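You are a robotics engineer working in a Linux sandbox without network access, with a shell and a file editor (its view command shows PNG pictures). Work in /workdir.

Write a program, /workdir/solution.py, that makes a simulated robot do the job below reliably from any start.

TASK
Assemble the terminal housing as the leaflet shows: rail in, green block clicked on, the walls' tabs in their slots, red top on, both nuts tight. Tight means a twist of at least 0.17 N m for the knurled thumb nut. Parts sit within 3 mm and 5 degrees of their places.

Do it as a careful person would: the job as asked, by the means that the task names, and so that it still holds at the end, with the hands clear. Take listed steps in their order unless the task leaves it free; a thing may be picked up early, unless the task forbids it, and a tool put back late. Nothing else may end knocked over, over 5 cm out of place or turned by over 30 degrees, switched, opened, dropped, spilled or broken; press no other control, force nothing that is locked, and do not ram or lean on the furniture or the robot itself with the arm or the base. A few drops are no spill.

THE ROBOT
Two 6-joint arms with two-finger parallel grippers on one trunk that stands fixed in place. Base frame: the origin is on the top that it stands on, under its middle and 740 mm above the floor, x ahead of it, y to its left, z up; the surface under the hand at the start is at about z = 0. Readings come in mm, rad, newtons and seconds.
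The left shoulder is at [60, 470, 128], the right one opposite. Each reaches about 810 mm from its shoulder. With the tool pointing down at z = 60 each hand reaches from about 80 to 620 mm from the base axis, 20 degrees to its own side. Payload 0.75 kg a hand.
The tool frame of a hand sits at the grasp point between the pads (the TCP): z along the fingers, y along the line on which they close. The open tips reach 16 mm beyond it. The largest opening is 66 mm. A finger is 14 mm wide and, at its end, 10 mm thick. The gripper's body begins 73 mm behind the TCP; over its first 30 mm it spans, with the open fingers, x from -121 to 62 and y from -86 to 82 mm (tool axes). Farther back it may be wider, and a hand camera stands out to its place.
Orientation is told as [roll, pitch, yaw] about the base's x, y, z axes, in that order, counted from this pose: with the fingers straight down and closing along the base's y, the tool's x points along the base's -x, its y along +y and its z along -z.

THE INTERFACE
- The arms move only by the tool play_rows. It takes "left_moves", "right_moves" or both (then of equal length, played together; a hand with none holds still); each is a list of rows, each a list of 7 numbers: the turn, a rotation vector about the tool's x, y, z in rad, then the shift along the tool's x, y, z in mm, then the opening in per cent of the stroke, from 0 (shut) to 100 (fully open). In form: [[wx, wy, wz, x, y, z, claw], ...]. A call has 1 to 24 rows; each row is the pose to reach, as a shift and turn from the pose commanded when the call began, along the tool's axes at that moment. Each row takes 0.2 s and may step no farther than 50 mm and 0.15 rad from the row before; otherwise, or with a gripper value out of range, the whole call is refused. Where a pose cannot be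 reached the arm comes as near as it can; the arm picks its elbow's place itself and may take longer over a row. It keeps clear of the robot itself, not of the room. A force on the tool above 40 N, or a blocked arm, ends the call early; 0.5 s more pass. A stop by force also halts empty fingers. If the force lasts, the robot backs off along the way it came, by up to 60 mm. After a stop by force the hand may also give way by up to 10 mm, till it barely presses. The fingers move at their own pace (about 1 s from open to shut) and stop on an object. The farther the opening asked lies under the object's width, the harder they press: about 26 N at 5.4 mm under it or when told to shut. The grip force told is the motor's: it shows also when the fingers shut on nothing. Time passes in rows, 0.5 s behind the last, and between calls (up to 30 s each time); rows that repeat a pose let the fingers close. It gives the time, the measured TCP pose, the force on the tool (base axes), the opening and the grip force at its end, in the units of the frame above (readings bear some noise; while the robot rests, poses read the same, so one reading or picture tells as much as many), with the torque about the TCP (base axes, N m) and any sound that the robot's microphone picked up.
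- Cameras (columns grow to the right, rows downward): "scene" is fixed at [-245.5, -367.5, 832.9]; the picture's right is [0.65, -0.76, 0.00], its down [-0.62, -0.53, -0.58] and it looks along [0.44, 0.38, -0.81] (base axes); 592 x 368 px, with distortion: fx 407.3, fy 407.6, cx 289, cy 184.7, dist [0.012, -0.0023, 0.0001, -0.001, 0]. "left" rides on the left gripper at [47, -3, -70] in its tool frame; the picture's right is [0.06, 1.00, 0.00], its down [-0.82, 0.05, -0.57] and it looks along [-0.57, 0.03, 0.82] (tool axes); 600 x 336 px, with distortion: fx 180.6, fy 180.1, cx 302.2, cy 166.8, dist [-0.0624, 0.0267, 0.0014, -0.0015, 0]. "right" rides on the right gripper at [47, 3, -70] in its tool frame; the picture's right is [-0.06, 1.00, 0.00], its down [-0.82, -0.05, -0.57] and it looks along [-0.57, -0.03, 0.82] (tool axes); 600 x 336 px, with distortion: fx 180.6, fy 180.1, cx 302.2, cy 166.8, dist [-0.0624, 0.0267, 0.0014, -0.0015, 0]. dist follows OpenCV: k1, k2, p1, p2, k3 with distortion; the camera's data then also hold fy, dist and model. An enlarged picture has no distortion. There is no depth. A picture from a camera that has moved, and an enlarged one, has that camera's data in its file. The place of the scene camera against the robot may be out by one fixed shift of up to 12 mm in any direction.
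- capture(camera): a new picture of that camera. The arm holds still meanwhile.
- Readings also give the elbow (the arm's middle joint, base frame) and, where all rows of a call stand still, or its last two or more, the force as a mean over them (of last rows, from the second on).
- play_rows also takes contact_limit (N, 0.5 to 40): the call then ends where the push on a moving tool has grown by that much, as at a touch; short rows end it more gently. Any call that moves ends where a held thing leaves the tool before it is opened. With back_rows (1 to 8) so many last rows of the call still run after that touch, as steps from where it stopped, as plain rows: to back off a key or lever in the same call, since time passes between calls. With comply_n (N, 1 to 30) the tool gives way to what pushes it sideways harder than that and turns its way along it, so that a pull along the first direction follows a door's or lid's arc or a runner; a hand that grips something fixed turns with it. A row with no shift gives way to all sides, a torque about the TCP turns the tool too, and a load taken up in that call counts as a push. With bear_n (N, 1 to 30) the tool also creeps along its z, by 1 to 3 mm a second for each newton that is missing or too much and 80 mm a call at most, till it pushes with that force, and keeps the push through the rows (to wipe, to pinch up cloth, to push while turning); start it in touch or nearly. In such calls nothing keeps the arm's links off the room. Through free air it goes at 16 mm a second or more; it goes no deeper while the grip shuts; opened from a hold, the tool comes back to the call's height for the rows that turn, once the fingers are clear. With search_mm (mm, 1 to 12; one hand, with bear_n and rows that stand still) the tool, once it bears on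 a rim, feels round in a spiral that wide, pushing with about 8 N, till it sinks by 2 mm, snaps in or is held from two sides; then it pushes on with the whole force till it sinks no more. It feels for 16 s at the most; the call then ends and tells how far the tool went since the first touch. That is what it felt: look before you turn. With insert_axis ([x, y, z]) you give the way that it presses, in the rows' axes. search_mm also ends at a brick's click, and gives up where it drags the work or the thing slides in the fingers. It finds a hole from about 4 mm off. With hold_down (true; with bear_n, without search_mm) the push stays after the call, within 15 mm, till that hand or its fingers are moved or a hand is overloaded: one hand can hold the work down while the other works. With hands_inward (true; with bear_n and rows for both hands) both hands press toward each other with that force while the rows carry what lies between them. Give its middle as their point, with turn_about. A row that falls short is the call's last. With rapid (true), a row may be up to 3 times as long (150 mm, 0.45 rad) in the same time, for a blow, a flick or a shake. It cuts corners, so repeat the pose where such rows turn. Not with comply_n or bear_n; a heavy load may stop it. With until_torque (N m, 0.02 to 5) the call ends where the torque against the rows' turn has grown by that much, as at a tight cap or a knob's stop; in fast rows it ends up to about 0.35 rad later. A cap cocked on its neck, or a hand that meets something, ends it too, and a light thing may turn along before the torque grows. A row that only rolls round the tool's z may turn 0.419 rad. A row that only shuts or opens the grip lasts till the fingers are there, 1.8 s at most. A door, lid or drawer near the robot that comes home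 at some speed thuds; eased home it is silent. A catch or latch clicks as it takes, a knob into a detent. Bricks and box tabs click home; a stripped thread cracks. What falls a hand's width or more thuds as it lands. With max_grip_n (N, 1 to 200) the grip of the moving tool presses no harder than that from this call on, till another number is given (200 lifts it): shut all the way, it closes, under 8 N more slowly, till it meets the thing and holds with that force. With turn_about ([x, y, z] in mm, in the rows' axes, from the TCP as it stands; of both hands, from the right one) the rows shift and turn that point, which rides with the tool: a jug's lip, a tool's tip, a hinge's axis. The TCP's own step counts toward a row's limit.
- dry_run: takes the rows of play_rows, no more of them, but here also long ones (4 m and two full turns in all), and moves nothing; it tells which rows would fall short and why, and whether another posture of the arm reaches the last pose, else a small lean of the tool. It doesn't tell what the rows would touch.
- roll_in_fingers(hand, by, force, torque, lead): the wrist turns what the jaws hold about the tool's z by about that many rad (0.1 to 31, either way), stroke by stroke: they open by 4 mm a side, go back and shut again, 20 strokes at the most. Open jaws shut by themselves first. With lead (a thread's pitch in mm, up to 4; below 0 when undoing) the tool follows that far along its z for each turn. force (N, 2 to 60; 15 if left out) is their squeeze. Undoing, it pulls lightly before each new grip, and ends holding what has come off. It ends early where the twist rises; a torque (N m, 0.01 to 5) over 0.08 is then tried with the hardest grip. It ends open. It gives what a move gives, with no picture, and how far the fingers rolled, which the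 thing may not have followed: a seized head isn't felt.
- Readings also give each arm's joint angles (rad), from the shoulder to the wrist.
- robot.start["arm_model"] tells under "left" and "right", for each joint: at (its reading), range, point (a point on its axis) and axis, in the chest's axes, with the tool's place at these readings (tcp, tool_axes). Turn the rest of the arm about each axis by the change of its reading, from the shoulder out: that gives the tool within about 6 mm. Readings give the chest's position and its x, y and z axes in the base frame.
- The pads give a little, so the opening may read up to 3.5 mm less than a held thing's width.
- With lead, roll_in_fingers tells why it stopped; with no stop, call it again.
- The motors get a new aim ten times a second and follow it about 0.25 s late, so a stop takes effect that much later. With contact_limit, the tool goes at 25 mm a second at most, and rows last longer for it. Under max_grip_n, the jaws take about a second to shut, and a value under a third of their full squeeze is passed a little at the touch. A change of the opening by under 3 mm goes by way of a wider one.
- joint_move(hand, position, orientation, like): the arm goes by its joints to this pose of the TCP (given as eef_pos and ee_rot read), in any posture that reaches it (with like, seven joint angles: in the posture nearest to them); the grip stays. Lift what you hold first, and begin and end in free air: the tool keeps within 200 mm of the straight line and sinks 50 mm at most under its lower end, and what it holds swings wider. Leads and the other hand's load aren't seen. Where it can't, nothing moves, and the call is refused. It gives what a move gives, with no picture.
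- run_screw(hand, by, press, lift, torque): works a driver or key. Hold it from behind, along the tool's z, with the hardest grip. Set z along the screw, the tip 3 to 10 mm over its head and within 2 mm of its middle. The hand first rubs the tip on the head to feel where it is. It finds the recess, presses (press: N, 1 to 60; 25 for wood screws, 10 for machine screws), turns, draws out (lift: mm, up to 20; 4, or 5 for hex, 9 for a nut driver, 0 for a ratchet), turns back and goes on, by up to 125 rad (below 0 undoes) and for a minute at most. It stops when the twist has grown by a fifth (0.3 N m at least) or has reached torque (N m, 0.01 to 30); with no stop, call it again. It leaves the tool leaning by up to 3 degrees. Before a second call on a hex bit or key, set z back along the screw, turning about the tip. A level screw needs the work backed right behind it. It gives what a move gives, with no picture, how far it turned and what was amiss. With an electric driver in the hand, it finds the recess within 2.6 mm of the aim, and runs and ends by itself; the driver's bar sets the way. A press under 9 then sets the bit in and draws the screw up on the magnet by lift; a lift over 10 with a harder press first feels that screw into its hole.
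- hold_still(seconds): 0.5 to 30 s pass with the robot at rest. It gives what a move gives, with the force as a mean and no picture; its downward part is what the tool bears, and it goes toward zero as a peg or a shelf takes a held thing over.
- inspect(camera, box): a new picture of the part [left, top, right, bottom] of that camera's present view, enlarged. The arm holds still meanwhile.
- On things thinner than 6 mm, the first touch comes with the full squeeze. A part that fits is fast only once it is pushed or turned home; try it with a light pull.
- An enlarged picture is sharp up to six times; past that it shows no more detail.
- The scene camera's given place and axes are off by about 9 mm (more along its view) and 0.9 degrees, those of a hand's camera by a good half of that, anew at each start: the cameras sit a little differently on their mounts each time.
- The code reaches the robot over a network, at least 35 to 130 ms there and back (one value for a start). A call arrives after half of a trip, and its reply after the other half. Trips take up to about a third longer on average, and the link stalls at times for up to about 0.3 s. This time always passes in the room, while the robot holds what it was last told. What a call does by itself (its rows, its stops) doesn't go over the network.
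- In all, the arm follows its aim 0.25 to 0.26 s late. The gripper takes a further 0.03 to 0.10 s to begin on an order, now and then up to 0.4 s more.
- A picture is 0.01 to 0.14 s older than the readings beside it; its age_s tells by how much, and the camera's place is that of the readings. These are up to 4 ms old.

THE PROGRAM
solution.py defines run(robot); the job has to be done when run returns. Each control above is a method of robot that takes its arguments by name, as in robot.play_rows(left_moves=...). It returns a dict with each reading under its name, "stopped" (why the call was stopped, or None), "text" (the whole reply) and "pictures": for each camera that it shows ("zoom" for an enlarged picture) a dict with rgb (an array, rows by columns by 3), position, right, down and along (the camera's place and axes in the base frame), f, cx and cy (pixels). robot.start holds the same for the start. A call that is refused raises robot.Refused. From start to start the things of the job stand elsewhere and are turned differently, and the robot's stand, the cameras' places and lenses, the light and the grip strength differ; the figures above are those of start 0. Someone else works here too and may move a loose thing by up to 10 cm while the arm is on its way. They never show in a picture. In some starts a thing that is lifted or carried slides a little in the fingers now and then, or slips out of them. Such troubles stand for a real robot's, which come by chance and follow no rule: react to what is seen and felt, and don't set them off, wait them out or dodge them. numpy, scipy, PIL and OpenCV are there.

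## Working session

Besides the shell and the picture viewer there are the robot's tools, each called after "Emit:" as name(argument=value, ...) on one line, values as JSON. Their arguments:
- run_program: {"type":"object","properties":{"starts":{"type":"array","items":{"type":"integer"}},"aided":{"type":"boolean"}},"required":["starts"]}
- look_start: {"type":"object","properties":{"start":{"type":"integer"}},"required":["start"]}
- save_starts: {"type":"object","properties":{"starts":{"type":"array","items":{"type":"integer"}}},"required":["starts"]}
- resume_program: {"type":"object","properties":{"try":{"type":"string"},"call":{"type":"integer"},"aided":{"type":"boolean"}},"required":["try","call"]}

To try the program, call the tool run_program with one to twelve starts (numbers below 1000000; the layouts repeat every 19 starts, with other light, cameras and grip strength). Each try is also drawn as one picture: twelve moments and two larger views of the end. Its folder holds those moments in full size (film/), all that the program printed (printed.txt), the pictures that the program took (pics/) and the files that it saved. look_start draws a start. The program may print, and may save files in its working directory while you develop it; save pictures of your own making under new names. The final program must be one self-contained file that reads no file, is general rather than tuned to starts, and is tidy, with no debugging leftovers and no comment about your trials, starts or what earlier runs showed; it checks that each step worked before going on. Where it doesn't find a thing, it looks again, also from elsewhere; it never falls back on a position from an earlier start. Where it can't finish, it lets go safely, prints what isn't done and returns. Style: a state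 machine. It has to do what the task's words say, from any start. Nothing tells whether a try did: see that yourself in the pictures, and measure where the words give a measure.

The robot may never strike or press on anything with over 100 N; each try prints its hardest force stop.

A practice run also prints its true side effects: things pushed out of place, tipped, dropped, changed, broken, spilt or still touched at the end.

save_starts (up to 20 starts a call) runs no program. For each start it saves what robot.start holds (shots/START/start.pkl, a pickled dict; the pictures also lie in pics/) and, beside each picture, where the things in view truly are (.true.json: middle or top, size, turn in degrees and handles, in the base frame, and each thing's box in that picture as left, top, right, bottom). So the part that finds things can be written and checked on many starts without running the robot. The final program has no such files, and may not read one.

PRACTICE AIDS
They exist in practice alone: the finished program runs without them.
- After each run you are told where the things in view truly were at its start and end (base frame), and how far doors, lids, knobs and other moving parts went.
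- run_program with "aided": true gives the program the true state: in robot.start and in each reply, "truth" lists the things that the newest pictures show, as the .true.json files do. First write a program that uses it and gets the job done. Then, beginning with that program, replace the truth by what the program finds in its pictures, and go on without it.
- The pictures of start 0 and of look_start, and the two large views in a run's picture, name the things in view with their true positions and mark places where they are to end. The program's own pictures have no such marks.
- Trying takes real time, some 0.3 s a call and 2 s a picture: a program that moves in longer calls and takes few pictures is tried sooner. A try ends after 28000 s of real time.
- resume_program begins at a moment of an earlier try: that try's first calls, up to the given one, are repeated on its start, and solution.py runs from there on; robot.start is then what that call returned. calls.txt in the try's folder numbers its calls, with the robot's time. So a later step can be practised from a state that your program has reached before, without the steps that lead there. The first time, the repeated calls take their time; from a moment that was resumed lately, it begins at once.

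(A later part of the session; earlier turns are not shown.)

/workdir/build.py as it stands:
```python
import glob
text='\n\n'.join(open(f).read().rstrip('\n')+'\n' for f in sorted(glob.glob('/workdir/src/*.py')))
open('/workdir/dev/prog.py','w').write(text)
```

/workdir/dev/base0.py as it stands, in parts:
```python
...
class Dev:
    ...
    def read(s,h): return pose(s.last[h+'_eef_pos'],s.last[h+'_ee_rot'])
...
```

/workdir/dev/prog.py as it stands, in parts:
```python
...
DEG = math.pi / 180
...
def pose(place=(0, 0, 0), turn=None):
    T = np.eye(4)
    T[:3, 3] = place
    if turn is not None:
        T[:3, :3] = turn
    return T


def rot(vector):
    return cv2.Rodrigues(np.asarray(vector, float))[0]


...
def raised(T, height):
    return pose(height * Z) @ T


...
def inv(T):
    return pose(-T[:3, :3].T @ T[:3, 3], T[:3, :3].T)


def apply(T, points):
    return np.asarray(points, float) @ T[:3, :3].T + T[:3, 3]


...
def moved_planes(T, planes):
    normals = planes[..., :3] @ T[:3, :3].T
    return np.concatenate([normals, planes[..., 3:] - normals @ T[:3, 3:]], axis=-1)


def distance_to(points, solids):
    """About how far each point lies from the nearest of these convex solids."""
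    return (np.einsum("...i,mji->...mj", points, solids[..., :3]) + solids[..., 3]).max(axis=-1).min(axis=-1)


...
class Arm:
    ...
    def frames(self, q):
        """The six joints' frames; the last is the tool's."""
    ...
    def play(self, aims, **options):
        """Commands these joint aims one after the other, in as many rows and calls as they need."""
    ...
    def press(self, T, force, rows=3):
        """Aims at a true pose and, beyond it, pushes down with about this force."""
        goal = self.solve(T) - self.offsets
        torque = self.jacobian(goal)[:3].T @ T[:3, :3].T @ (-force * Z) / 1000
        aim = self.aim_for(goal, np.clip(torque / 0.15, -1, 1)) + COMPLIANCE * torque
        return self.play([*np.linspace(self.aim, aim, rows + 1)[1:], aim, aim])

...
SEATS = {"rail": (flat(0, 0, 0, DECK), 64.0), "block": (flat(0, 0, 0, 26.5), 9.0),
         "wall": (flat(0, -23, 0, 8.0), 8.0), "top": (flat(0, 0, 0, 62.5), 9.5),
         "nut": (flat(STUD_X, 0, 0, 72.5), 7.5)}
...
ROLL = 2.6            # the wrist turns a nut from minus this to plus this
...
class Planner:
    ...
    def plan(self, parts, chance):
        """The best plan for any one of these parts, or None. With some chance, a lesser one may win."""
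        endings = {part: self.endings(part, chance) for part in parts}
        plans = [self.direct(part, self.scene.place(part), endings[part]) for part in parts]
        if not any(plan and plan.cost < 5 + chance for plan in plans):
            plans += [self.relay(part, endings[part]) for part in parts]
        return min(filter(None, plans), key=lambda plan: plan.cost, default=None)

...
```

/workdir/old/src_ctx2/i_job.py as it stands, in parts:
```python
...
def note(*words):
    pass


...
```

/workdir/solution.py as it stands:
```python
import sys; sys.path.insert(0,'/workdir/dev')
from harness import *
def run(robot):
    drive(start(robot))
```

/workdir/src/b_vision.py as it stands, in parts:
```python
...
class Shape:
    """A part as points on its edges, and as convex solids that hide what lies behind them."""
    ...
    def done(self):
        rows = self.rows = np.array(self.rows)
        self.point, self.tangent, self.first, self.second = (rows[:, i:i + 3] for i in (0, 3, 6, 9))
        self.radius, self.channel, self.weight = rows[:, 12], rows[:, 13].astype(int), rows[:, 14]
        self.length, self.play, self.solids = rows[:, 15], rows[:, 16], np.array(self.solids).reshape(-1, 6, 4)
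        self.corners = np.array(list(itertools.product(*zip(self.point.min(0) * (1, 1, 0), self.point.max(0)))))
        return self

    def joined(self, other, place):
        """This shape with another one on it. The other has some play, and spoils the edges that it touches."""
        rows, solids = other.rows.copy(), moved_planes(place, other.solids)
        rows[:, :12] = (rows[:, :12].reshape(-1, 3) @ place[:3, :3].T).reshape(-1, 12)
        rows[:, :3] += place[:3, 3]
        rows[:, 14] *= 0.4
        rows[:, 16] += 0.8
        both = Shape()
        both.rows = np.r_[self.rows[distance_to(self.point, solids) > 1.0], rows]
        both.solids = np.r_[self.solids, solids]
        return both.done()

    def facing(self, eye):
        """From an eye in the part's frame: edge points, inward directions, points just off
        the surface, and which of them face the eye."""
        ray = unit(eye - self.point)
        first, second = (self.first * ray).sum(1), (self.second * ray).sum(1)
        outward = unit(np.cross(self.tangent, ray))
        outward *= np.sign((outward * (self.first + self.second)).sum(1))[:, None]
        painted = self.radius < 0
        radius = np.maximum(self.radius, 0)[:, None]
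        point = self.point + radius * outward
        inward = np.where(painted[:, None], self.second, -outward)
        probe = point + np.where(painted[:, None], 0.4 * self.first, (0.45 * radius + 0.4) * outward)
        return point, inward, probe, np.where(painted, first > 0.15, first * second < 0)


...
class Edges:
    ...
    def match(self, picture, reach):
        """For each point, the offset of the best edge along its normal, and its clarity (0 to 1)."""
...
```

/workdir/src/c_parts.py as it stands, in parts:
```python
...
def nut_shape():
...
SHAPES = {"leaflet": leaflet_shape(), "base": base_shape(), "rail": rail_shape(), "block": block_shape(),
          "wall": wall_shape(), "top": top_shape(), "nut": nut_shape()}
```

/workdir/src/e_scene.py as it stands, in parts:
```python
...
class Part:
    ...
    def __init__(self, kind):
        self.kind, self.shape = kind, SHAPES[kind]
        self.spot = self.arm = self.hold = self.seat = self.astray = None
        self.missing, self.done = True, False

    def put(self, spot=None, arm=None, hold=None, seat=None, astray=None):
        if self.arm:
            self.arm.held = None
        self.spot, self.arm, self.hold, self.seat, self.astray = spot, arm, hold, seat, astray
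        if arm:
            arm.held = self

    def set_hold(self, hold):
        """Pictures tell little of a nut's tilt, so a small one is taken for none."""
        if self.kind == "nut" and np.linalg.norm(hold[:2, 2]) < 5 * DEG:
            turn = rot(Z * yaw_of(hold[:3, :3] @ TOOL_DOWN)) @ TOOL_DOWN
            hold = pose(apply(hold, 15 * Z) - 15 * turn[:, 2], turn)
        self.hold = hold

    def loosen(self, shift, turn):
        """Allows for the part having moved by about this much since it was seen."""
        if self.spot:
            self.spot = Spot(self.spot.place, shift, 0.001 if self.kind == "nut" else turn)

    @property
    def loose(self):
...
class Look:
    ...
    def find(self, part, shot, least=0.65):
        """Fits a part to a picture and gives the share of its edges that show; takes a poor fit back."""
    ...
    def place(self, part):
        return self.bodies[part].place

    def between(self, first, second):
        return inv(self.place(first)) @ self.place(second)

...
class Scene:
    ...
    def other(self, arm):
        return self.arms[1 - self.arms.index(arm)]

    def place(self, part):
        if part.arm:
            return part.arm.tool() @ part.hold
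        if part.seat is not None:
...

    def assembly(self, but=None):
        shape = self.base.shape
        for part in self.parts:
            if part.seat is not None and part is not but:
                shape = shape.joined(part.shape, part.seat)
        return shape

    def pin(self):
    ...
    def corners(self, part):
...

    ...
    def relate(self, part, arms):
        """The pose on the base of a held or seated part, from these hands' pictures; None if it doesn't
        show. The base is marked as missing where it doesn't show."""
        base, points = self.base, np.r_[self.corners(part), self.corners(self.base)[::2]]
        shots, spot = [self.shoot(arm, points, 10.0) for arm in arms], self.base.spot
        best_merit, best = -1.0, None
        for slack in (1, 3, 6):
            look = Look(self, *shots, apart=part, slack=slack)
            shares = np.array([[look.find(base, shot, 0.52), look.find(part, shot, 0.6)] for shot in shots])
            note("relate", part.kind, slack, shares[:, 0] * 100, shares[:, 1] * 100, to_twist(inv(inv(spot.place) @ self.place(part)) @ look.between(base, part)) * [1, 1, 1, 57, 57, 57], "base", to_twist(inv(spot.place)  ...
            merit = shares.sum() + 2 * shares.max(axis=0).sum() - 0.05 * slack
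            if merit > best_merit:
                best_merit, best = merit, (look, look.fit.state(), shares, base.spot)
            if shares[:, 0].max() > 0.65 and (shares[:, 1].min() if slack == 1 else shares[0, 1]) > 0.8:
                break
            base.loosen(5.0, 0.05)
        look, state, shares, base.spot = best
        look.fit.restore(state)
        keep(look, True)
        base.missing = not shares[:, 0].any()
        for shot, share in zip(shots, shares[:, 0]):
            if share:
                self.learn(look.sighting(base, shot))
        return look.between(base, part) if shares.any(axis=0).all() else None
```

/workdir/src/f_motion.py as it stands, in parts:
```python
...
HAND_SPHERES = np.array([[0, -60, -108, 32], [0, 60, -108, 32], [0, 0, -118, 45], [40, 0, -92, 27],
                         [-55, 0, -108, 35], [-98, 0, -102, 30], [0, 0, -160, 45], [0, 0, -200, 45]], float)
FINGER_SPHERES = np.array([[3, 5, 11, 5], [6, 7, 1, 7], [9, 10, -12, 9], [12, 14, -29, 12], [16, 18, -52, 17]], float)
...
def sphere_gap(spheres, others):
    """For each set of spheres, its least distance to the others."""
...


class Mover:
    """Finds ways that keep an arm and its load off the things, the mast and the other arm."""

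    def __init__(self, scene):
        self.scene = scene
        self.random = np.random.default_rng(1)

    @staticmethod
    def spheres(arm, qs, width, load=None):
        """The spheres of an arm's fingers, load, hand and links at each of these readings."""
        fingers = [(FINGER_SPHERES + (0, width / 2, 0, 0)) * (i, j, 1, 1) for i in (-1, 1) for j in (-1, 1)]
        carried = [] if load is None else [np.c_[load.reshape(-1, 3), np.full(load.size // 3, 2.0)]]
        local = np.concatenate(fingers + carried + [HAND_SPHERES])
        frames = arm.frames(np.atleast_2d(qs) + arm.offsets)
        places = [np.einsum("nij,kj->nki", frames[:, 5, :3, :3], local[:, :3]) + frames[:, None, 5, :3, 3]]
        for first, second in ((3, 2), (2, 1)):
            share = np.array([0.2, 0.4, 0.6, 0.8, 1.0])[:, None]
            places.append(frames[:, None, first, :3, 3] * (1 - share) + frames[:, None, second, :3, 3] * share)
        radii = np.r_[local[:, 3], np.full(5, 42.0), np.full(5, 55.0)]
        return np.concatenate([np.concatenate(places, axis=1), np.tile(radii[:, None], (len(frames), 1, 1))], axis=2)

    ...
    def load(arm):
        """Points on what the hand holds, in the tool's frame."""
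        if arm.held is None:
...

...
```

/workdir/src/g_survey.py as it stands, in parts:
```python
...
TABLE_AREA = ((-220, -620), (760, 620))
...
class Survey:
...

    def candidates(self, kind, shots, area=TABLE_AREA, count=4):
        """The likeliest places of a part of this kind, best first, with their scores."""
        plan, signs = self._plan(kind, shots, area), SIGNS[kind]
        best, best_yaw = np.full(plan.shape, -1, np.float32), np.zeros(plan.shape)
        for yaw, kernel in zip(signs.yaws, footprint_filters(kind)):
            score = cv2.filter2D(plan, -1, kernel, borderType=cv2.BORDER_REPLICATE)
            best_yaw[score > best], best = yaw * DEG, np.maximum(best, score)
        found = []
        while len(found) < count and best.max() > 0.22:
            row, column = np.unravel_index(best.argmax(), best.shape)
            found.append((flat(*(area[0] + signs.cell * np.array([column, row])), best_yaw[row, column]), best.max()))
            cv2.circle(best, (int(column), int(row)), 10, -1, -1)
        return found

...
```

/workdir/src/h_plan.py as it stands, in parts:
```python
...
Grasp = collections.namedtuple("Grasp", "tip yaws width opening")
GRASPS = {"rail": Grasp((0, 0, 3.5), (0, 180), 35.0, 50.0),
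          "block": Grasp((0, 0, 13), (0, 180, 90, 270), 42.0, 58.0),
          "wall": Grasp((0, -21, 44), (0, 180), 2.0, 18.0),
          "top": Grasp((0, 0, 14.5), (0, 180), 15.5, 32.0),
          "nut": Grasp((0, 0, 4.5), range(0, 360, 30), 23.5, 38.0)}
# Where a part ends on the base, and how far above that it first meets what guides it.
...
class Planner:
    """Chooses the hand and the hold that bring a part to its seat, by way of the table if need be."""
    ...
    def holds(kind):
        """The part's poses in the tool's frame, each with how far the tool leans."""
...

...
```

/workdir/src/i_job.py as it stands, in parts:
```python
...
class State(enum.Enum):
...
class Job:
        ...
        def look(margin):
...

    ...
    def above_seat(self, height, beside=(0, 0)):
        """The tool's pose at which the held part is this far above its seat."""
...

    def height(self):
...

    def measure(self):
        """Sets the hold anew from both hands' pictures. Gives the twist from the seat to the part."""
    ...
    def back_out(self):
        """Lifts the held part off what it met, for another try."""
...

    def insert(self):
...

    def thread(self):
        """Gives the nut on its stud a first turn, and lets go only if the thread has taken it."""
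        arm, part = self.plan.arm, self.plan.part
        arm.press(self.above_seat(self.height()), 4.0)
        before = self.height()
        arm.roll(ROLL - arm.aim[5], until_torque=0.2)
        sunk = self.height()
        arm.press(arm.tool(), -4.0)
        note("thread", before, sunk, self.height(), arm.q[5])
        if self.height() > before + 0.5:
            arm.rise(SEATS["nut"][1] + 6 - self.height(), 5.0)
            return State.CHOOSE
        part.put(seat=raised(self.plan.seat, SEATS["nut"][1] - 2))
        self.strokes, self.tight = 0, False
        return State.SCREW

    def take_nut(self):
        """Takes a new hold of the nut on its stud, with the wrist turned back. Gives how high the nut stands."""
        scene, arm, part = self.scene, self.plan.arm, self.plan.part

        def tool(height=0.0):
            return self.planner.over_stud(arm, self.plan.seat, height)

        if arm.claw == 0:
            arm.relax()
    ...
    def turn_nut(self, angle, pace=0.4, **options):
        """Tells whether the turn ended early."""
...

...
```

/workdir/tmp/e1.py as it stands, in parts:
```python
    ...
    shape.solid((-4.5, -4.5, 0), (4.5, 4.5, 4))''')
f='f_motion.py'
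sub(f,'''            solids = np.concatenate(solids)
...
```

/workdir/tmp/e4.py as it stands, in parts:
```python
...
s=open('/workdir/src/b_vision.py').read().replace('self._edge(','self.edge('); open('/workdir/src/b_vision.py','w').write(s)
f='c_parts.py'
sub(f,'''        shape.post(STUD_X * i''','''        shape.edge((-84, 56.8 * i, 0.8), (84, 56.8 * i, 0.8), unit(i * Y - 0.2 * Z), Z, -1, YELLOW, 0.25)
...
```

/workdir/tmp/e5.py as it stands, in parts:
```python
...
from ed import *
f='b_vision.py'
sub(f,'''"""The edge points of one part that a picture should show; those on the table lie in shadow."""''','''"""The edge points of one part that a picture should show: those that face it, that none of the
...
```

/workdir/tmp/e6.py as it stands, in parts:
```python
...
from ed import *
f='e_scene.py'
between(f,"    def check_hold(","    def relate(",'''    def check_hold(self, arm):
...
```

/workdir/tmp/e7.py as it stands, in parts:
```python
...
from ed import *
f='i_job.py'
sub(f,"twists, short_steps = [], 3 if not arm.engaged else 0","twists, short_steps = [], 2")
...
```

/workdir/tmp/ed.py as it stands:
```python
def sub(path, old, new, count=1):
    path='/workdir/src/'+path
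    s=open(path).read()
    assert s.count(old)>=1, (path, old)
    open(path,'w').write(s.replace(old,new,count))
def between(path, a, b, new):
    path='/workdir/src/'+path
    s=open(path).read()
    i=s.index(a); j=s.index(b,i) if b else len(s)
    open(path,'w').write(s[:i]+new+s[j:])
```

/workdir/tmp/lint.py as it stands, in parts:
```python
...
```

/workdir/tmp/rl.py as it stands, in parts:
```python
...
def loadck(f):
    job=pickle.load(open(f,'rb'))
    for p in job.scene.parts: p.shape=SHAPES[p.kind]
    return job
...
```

```bash
cd /workdir && python3 - <<'E'
import sys; sys.path.insert(0,'tmp')
from ed import *
between('i_job.py','    def thread(self):','    def take_nut(self):','''    def thread(self):
        """Gives the nut a first turn, once it is seen to sit on its stud."""
        arm, part = self.plan.arm, self.plan.part
        arm.press(self.above_seat(self.height()), 4.0)
        self.scene.base.loosen(0.7, 0.005)
        error = self.measure()
        note("thread", error[:3])
        if np.linalg.norm(error[:2]) > 2.2:
            return self.back_out()
        part.put(seat=raised(self.plan.seat, SEATS["nut"][1] - 2))
        self.strokes, self.tight = 0, False
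        self.turn_nut(ROLL - arm.aim[5], until_torque=0.2)
        return State.SCREW

''')
between('b_vision.py','    def joined(self, other, place):','    def facing(self, eye):','''    def touched(self, other, place):
        """This shape less the edges that another one spoils by touching them."""
        rest = Shape()
        rest.rows = self.rows[distance_to(self.point, moved_planes(place, other.solids)) > 1.0]
        rest.solids = self.solids
        return rest.done()

    def joined(self, other, place):
        """This shape with another one on it, which has some play."""
        both, rows = self.touched(other, place), other.rows.copy()
        rows[:, :12] = (rows[:, :12].reshape(-1, 3) @ place[:3, :3].T).reshape(-1, 12)
        rows[:, :3] += place[:3, 3]
        rows[:, 14] *= 0.4
        rows[:, 16] += 0.8
        both.rows, both.solids = np.r_[both.rows, rows], np.r_[both.solids, moved_planes(place, other.solids)]
        return both.done()

''')
sub('e_scene.py','''                shape = shape.joined(part.shape, part.seat)
        return shape
''','''                shape = shape.joined(part.shape, part.seat)
        return shape.touched(but.shape, inv(self.base.spot.place) @ self.place(but)) if but else shape
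''')
sub('e_scene.py','''            note("relate", part.kind''','''            for row, shot in zip(shares, shots):
                if shares[:, 1].any() and not row[0]:
                    row[0] = look.find(base, shot, 0.52)
            note("relate", part.kind''')
sub('g_survey.py','area=TABLE_AREA, count=4','area=TABLE_AREA, count=7')
E
cat > release.py <<'E'
import glob,re,sys
text='\n\n'.join(open(f).read().rstrip('\n')+'\n' for f in sorted(glob.glob('/workdir/src/*.py')))
text=re.sub(r'def (note|keep)\(.*\):\n    pass\n\n\n','',text)
text=''.join(l for l in text.splitlines(True) if not re.match(r'\s*(note|keep)\(',l))
text=open('/workdir/head.txt').read()+text
compile(text,'solution.py','exec')
open(sys.argv[1] if len(sys.argv)>1 else '/workdir/solution.py','w').write(text)
for i,l in enumerate(text.splitlines(),1):
    if len(l)>120: print('long',i,l[:60])
E
cat > head.txt <<'E'
"""Assembles the terminal housing: rail, green block, both walls, red top and both thumb nuts.

The hand cameras find the parts by their outlines, and calibrate the arms on the base. One hand then
carries a part while the other watches it into its seat. `Job` is the state machine; a step that does not
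work out leads to RECOVER, from where the part is looked for and tried again.
"""
E
cp solution.py dev/stub.py; python3 build.py; python3 release.py; python3 tmp/lint.py solution.py; grep -n "slipped\|slip" runs/*/printed.txt | head -20
```

```text
long 940         screens += [(None, moved_planes(arm.tool(), finger_s
long 1057             pixels = rays * (1 + lens["dist"][0] * r2 + lens
long 1649         solids += [moved_planes(place, plan.part.shape.solid
long 1732         due = next(filter(None, ([part for part in parts if 
long 1858         if self.planner.strain(arm, part, scene.base.spot.pl
undefined []
unused defs ['align', 'choose', 'fetch', 'finish', 'insert', 'recover', 'release', 'run', 'screw', 'survey', 'thread', 'tighten', 'verify']
unused names ['_']
long [940, 1057, 1649, 1732, 1858]
runs/019_start7/printed.txt:3:The wall slipped from the left hand.
runs/020_start108/printed.txt:3:The top slipped from the left hand.
runs/021_start114/printed.txt:2:The rail slipped from the right hand.
runs/021_start116/printed.txt:3:The block slipped from the left hand.
```

Emit:
run_program(starts=[121,122,123,124])

```text
start 121: the program ran to its end; ended at 913 s after 538 calls; force stops 0; side effects: none; picture: runs/022_start121/film.png
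truly, at the start (base frame, mm): slotted housing base middle [141.0, 47.0, 40.0], turned 90.0 degrees; top hat rail middle [189.0, -139.0, 10.0], turned 162.0 degrees; bent housing wall middle [99.0, 284.0, 32.0], turned 94.0 degrees; bent housing wall middle [303.0, 287.0, 32.0], turned 137.0 degrees; housing top middle [296.0, -294.0, 15.0], turned -94.0 degrees; terminal block middle [270.0, 169.0, 16.0], turned 106.0 degrees; knurled thumb nut middle [328.0, -22.0, 8.0], turned -76.0 degrees; knurled thumb nut middle [376.0, 44.0, 8.0], turned 40.0 degrees; housing leaflet middle [517.0, -46.0, 133.0], turned -90.0 degrees
truly, at the end (base frame, mm): slotted housing base middle [143.0, 46.0, 40.0], turned 90.0 degrees; top hat rail middle [143.0, 47.0, 26.0], turned -90.0 degrees; bent housing wall middle [120.0, 45.0, 40.0], turned -90.0 degrees; bent housing wall middle [165.0, 46.0, 40.0], turned 89.0 degrees; housing top middle [144.0, 45.0, 78.0], turned -91.0 degrees; terminal block middle [143.0, 47.0, 42.0], turned 90.0 degrees; knurled thumb nut middle [142.0, -9.0, 80.0], turned 84.0 degrees; knurled thumb nut middle [143.0, 101.0, 80.0], turned 167.0 degrees
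A nut is turned with 0.31 N m.
A nut is turned with 0.26 N m.
The housing is assembled and both nuts are tight.

start 122: the program ran to its end; ended at 1009 s after 576 calls; force stops 0; side effects: none; picture: runs/022_start122/film.png
truly, at the start (base frame, mm): slotted housing base middle [280.0, -40.0, 40.0], turned -101.0 degrees; top hat rail middle [326.0, -310.0, 10.0], turned 110.0 degrees; bent housing wall middle [123.0, 149.0, 32.0], turned 2.0 degrees; bent housing wall middle [325.0, 245.0, 32.0], turned 172.0 degrees; housing top middle [88.0, -144.0, 15.0], turned 2.0 degrees; terminal block middle [415.0, 24.0, 16.0], turned 132.0 degrees; knurled thumb nut middle [81.0, -261.0, 8.0], turned -81.0 degrees; knurled thumb nut middle [406.0, -195.0, 8.0], turned -55.0 degrees
truly, at the end (base frame, mm): slotted housing base middle [278.0, -40.0, 40.0], turned -101.0 degrees; bent housing wall middle [256.0, -36.0, 40.0], turned -101.0 degrees; bent housing wall middle [301.0, -45.0, 40.0], turned 79.0 degrees; housing top middle [278.0, -41.0, 78.0], turned 79.0 degrees; terminal block middle [278.0, -40.0, 42.0], turned 79.0 degrees; knurled thumb nut middle [268.0, -94.0, 80.0], turned 24.0 degrees; knurled thumb nut middle [289.0, 14.0, 80.0], turned 95.0 degrees
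A nut is turned with 0.32 N m.
A nut is turned with 0.29 N m.
The housing is assembled and both nuts are tight.

start 123: the program ran to its end; ended at 1010 s after 535 calls; force stops 0; side effects: none; picture: runs/022_start123/film.png
truly, at the start (base frame, mm): slotted housing base middle [179.0, -54.0, 40.0], turned 81.0 degrees; top hat rail middle [-18.0, 136.0, 10.0], turned 97.0 degrees; bent housing wall middle [189.0, -258.0, 32.0], turned -89.0 degrees; bent housing wall middle [36.0, -261.0, 32.0], turned -158.0 degrees; housing top middle [107.0, 159.0, 15.0], turned 57.0 degrees; terminal block middle [383.0, -124.0, 16.0], turned -39.0 degrees; knurled thumb nut middle [376.0, 100.0, 8.0], turned 2.0 degrees; knurled thumb nut middle [261.0, 116.0, 8.0], turned 16.0 degrees
truly, at the end (base frame, mm): slotted housing base middle [177.0, -55.0, 40.0], turned 82.0 degrees; bent housing wall middle [154.0, -52.0, 40.0], turned -98.0 degrees; bent housing wall middle [200.0, -59.0, 40.0], turned 82.0 degrees; housing top middle [177.0, -55.0, 78.0], turned 83.0 degrees; terminal block middle [177.0, -56.0, 42.0], turned -98.0 degrees; knurled thumb nut middle [346.0, 81.0, 8.0], turned -126.0 degrees; knurled thumb nut middle [185.0, 0.0, 80.0], turned 9.0 degrees
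A nut is turned with 0.28 N m.
FETCH: stopped in row 8 (left hand): the held thing left the tool; the commanded pose is now the measured one
The nut slipped from the left hand.
FETCH: the nut is not where it was
FETCH: the nut is not where it was
FETCH: the nut is not where it was
FETCH: the nut is not where it was
FETCH: the nut is not where it was
FETCH: the nut is not where it was
FETCH: the nut is not where it was
FETCH: the nut is not where it was
FETCH: the nut is not where it was
FETCH: the nut is not where it was
FETCH: the nut is not where it was
FETCH: the nut is not where it was
FETCH: the nut is not where it was
Not done: nut

start 124: the program ran to its end; ended at 966 s after 547 calls; force stops 0; side effects: none; picture: runs/022_start124/film.png
truly, at the start (base frame, mm): slotted housing base middle [233.0, -24.0, 40.0], turned -74.0 degrees; top hat rail middle [454.0, -314.0, 10.0], turned 124.0 degrees; bent housing wall middle [243.0, 360.0, 32.0], turned 39.0 degrees; bent housing wall middle [385.0, 199.0, 32.0], turned -172.0 degrees; housing top middle [147.0, -246.0, 15.0], turned 20.0 degrees; terminal block middle [364.0, 17.0, 16.0], turned -25.0 degrees; knurled thumb nut middle [183.0, 126.0, 8.0], turned 127.0 degrees; knurled thumb nut middle [434.0, -199.0, 8.0], turned -89.0 degrees; housing leaflet middle [593.0, -12.0, 133.0], turned -90.0 degrees
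truly, at the end (base frame, mm): slotted housing base middle [235.0, -23.0, 40.0], turned -75.0 degrees; top hat rail middle [235.0, -24.0, 26.0], turned -75.0 degrees; bent housing wall middle [213.0, -29.0, 40.0], turned -75.0 degrees; bent housing wall middle [257.0, -17.0, 40.0], turned 105.0 degrees; housing top middle [235.0, -24.0, 78.0], turned 105.0 degrees; terminal block middle [235.0, -24.0, 42.0], turned -75.0 degrees; knurled thumb nut middle [221.0, 30.0, 80.0], turned -125.0 degrees; knurled thumb nut middle [250.0, -76.0, 80.0], turned -59.0 degrees
A nut is turned with 0.27 N m.
A nut is turned with 0.27 N m.
The housing is assembled and both nuts are tight.
```

```bash
cd /workdir && for r in 019_start7 020_start108 021_start114 021_start116; do echo "## $r"; grep -n -m1 -B14 "== RECOVER" runs/$r/notes.txt | grep -v settle | cut -c1-110 | tail -8; done; grep -n "thud" runs/0{19,20,21}*/calls.txt | head
```

```text
## 019_start7
122-176 sits [0.3 0.3 0.2 -0.0 -0.1 -0.1]
123-176 verified wall [0.3 0.3 0.2 -0.0 -0.1 -0.1]
124-176 == CHOOSE
125-176 == FETCH wall left 5.22 stage
126-178 check wall left 1.00 [1.7 1.2 0.2 -0.0 0.0 -0.1]
127-180 check wall left 0.00 [-0.0 -0.0 0.0 0.0 0.0 -0.0]
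128-180 !! FETCH the wall is not where it was
129:180 == RECOVER
## 020_start108
175-236 check top right 0.94 [-0.1 -0.1 -0.1 -0.0 0.2 -0.0]
176-239 check top right 0.97 [0.1 0.2 0.0 -0.0 0.1 -0.1]
181-242 grip 15.40 31.40 [0.1 0.1 0.1]
182-243 == STAGE
183-248 hold top 0.95 [0.1 -0.5 -0.4 -0.2 -0.4 -0.2]
184-251 staged 6.10
185-251 !! STAGE something is in the way on the table
186:251 == RECOVER
## 021_start114
26-58 == CHOOSE
27-58 == FETCH rail right 0.90 
28-61 check rail right 0.99 [-0.6 -0.3 -0.8 0.0 -0.1 -0.1]
29-63 check rail right 0.98 [0.3 -0.0 -0.1 0.0 -0.2 0.0]
30-66 check rail right 0.95 [0.2 0.1 -0.4 0.0 -0.2 0.0]
35-69 grip 34.40 33.50 [-0.5 -0.2 0.0]
36-70 !! FETCH stopped in row 11 (right hand): the held thing left the tool; the commanded pose is now the mea
37:70 == RECOVER
## 021_start116
57-103 sits [-0.2 -0.5 -0.2 0.5 -0.1 -0.3]
58-103 verified rail [-0.2 -0.5 -0.2 0.5 -0.1 -0.3]
59-103 == CHOOSE
60-103 == FETCH block left 0.24 
61-106 check block left 1.00 [0.2 0.3 0.7 0.0 0.0 -0.0]
62-108 check block left 0.00 [-0.0 0.0 0.0 0.0 0.0 0.0]
63-108 !! FETCH the block is not where it was
64:108 == RECOVER
```

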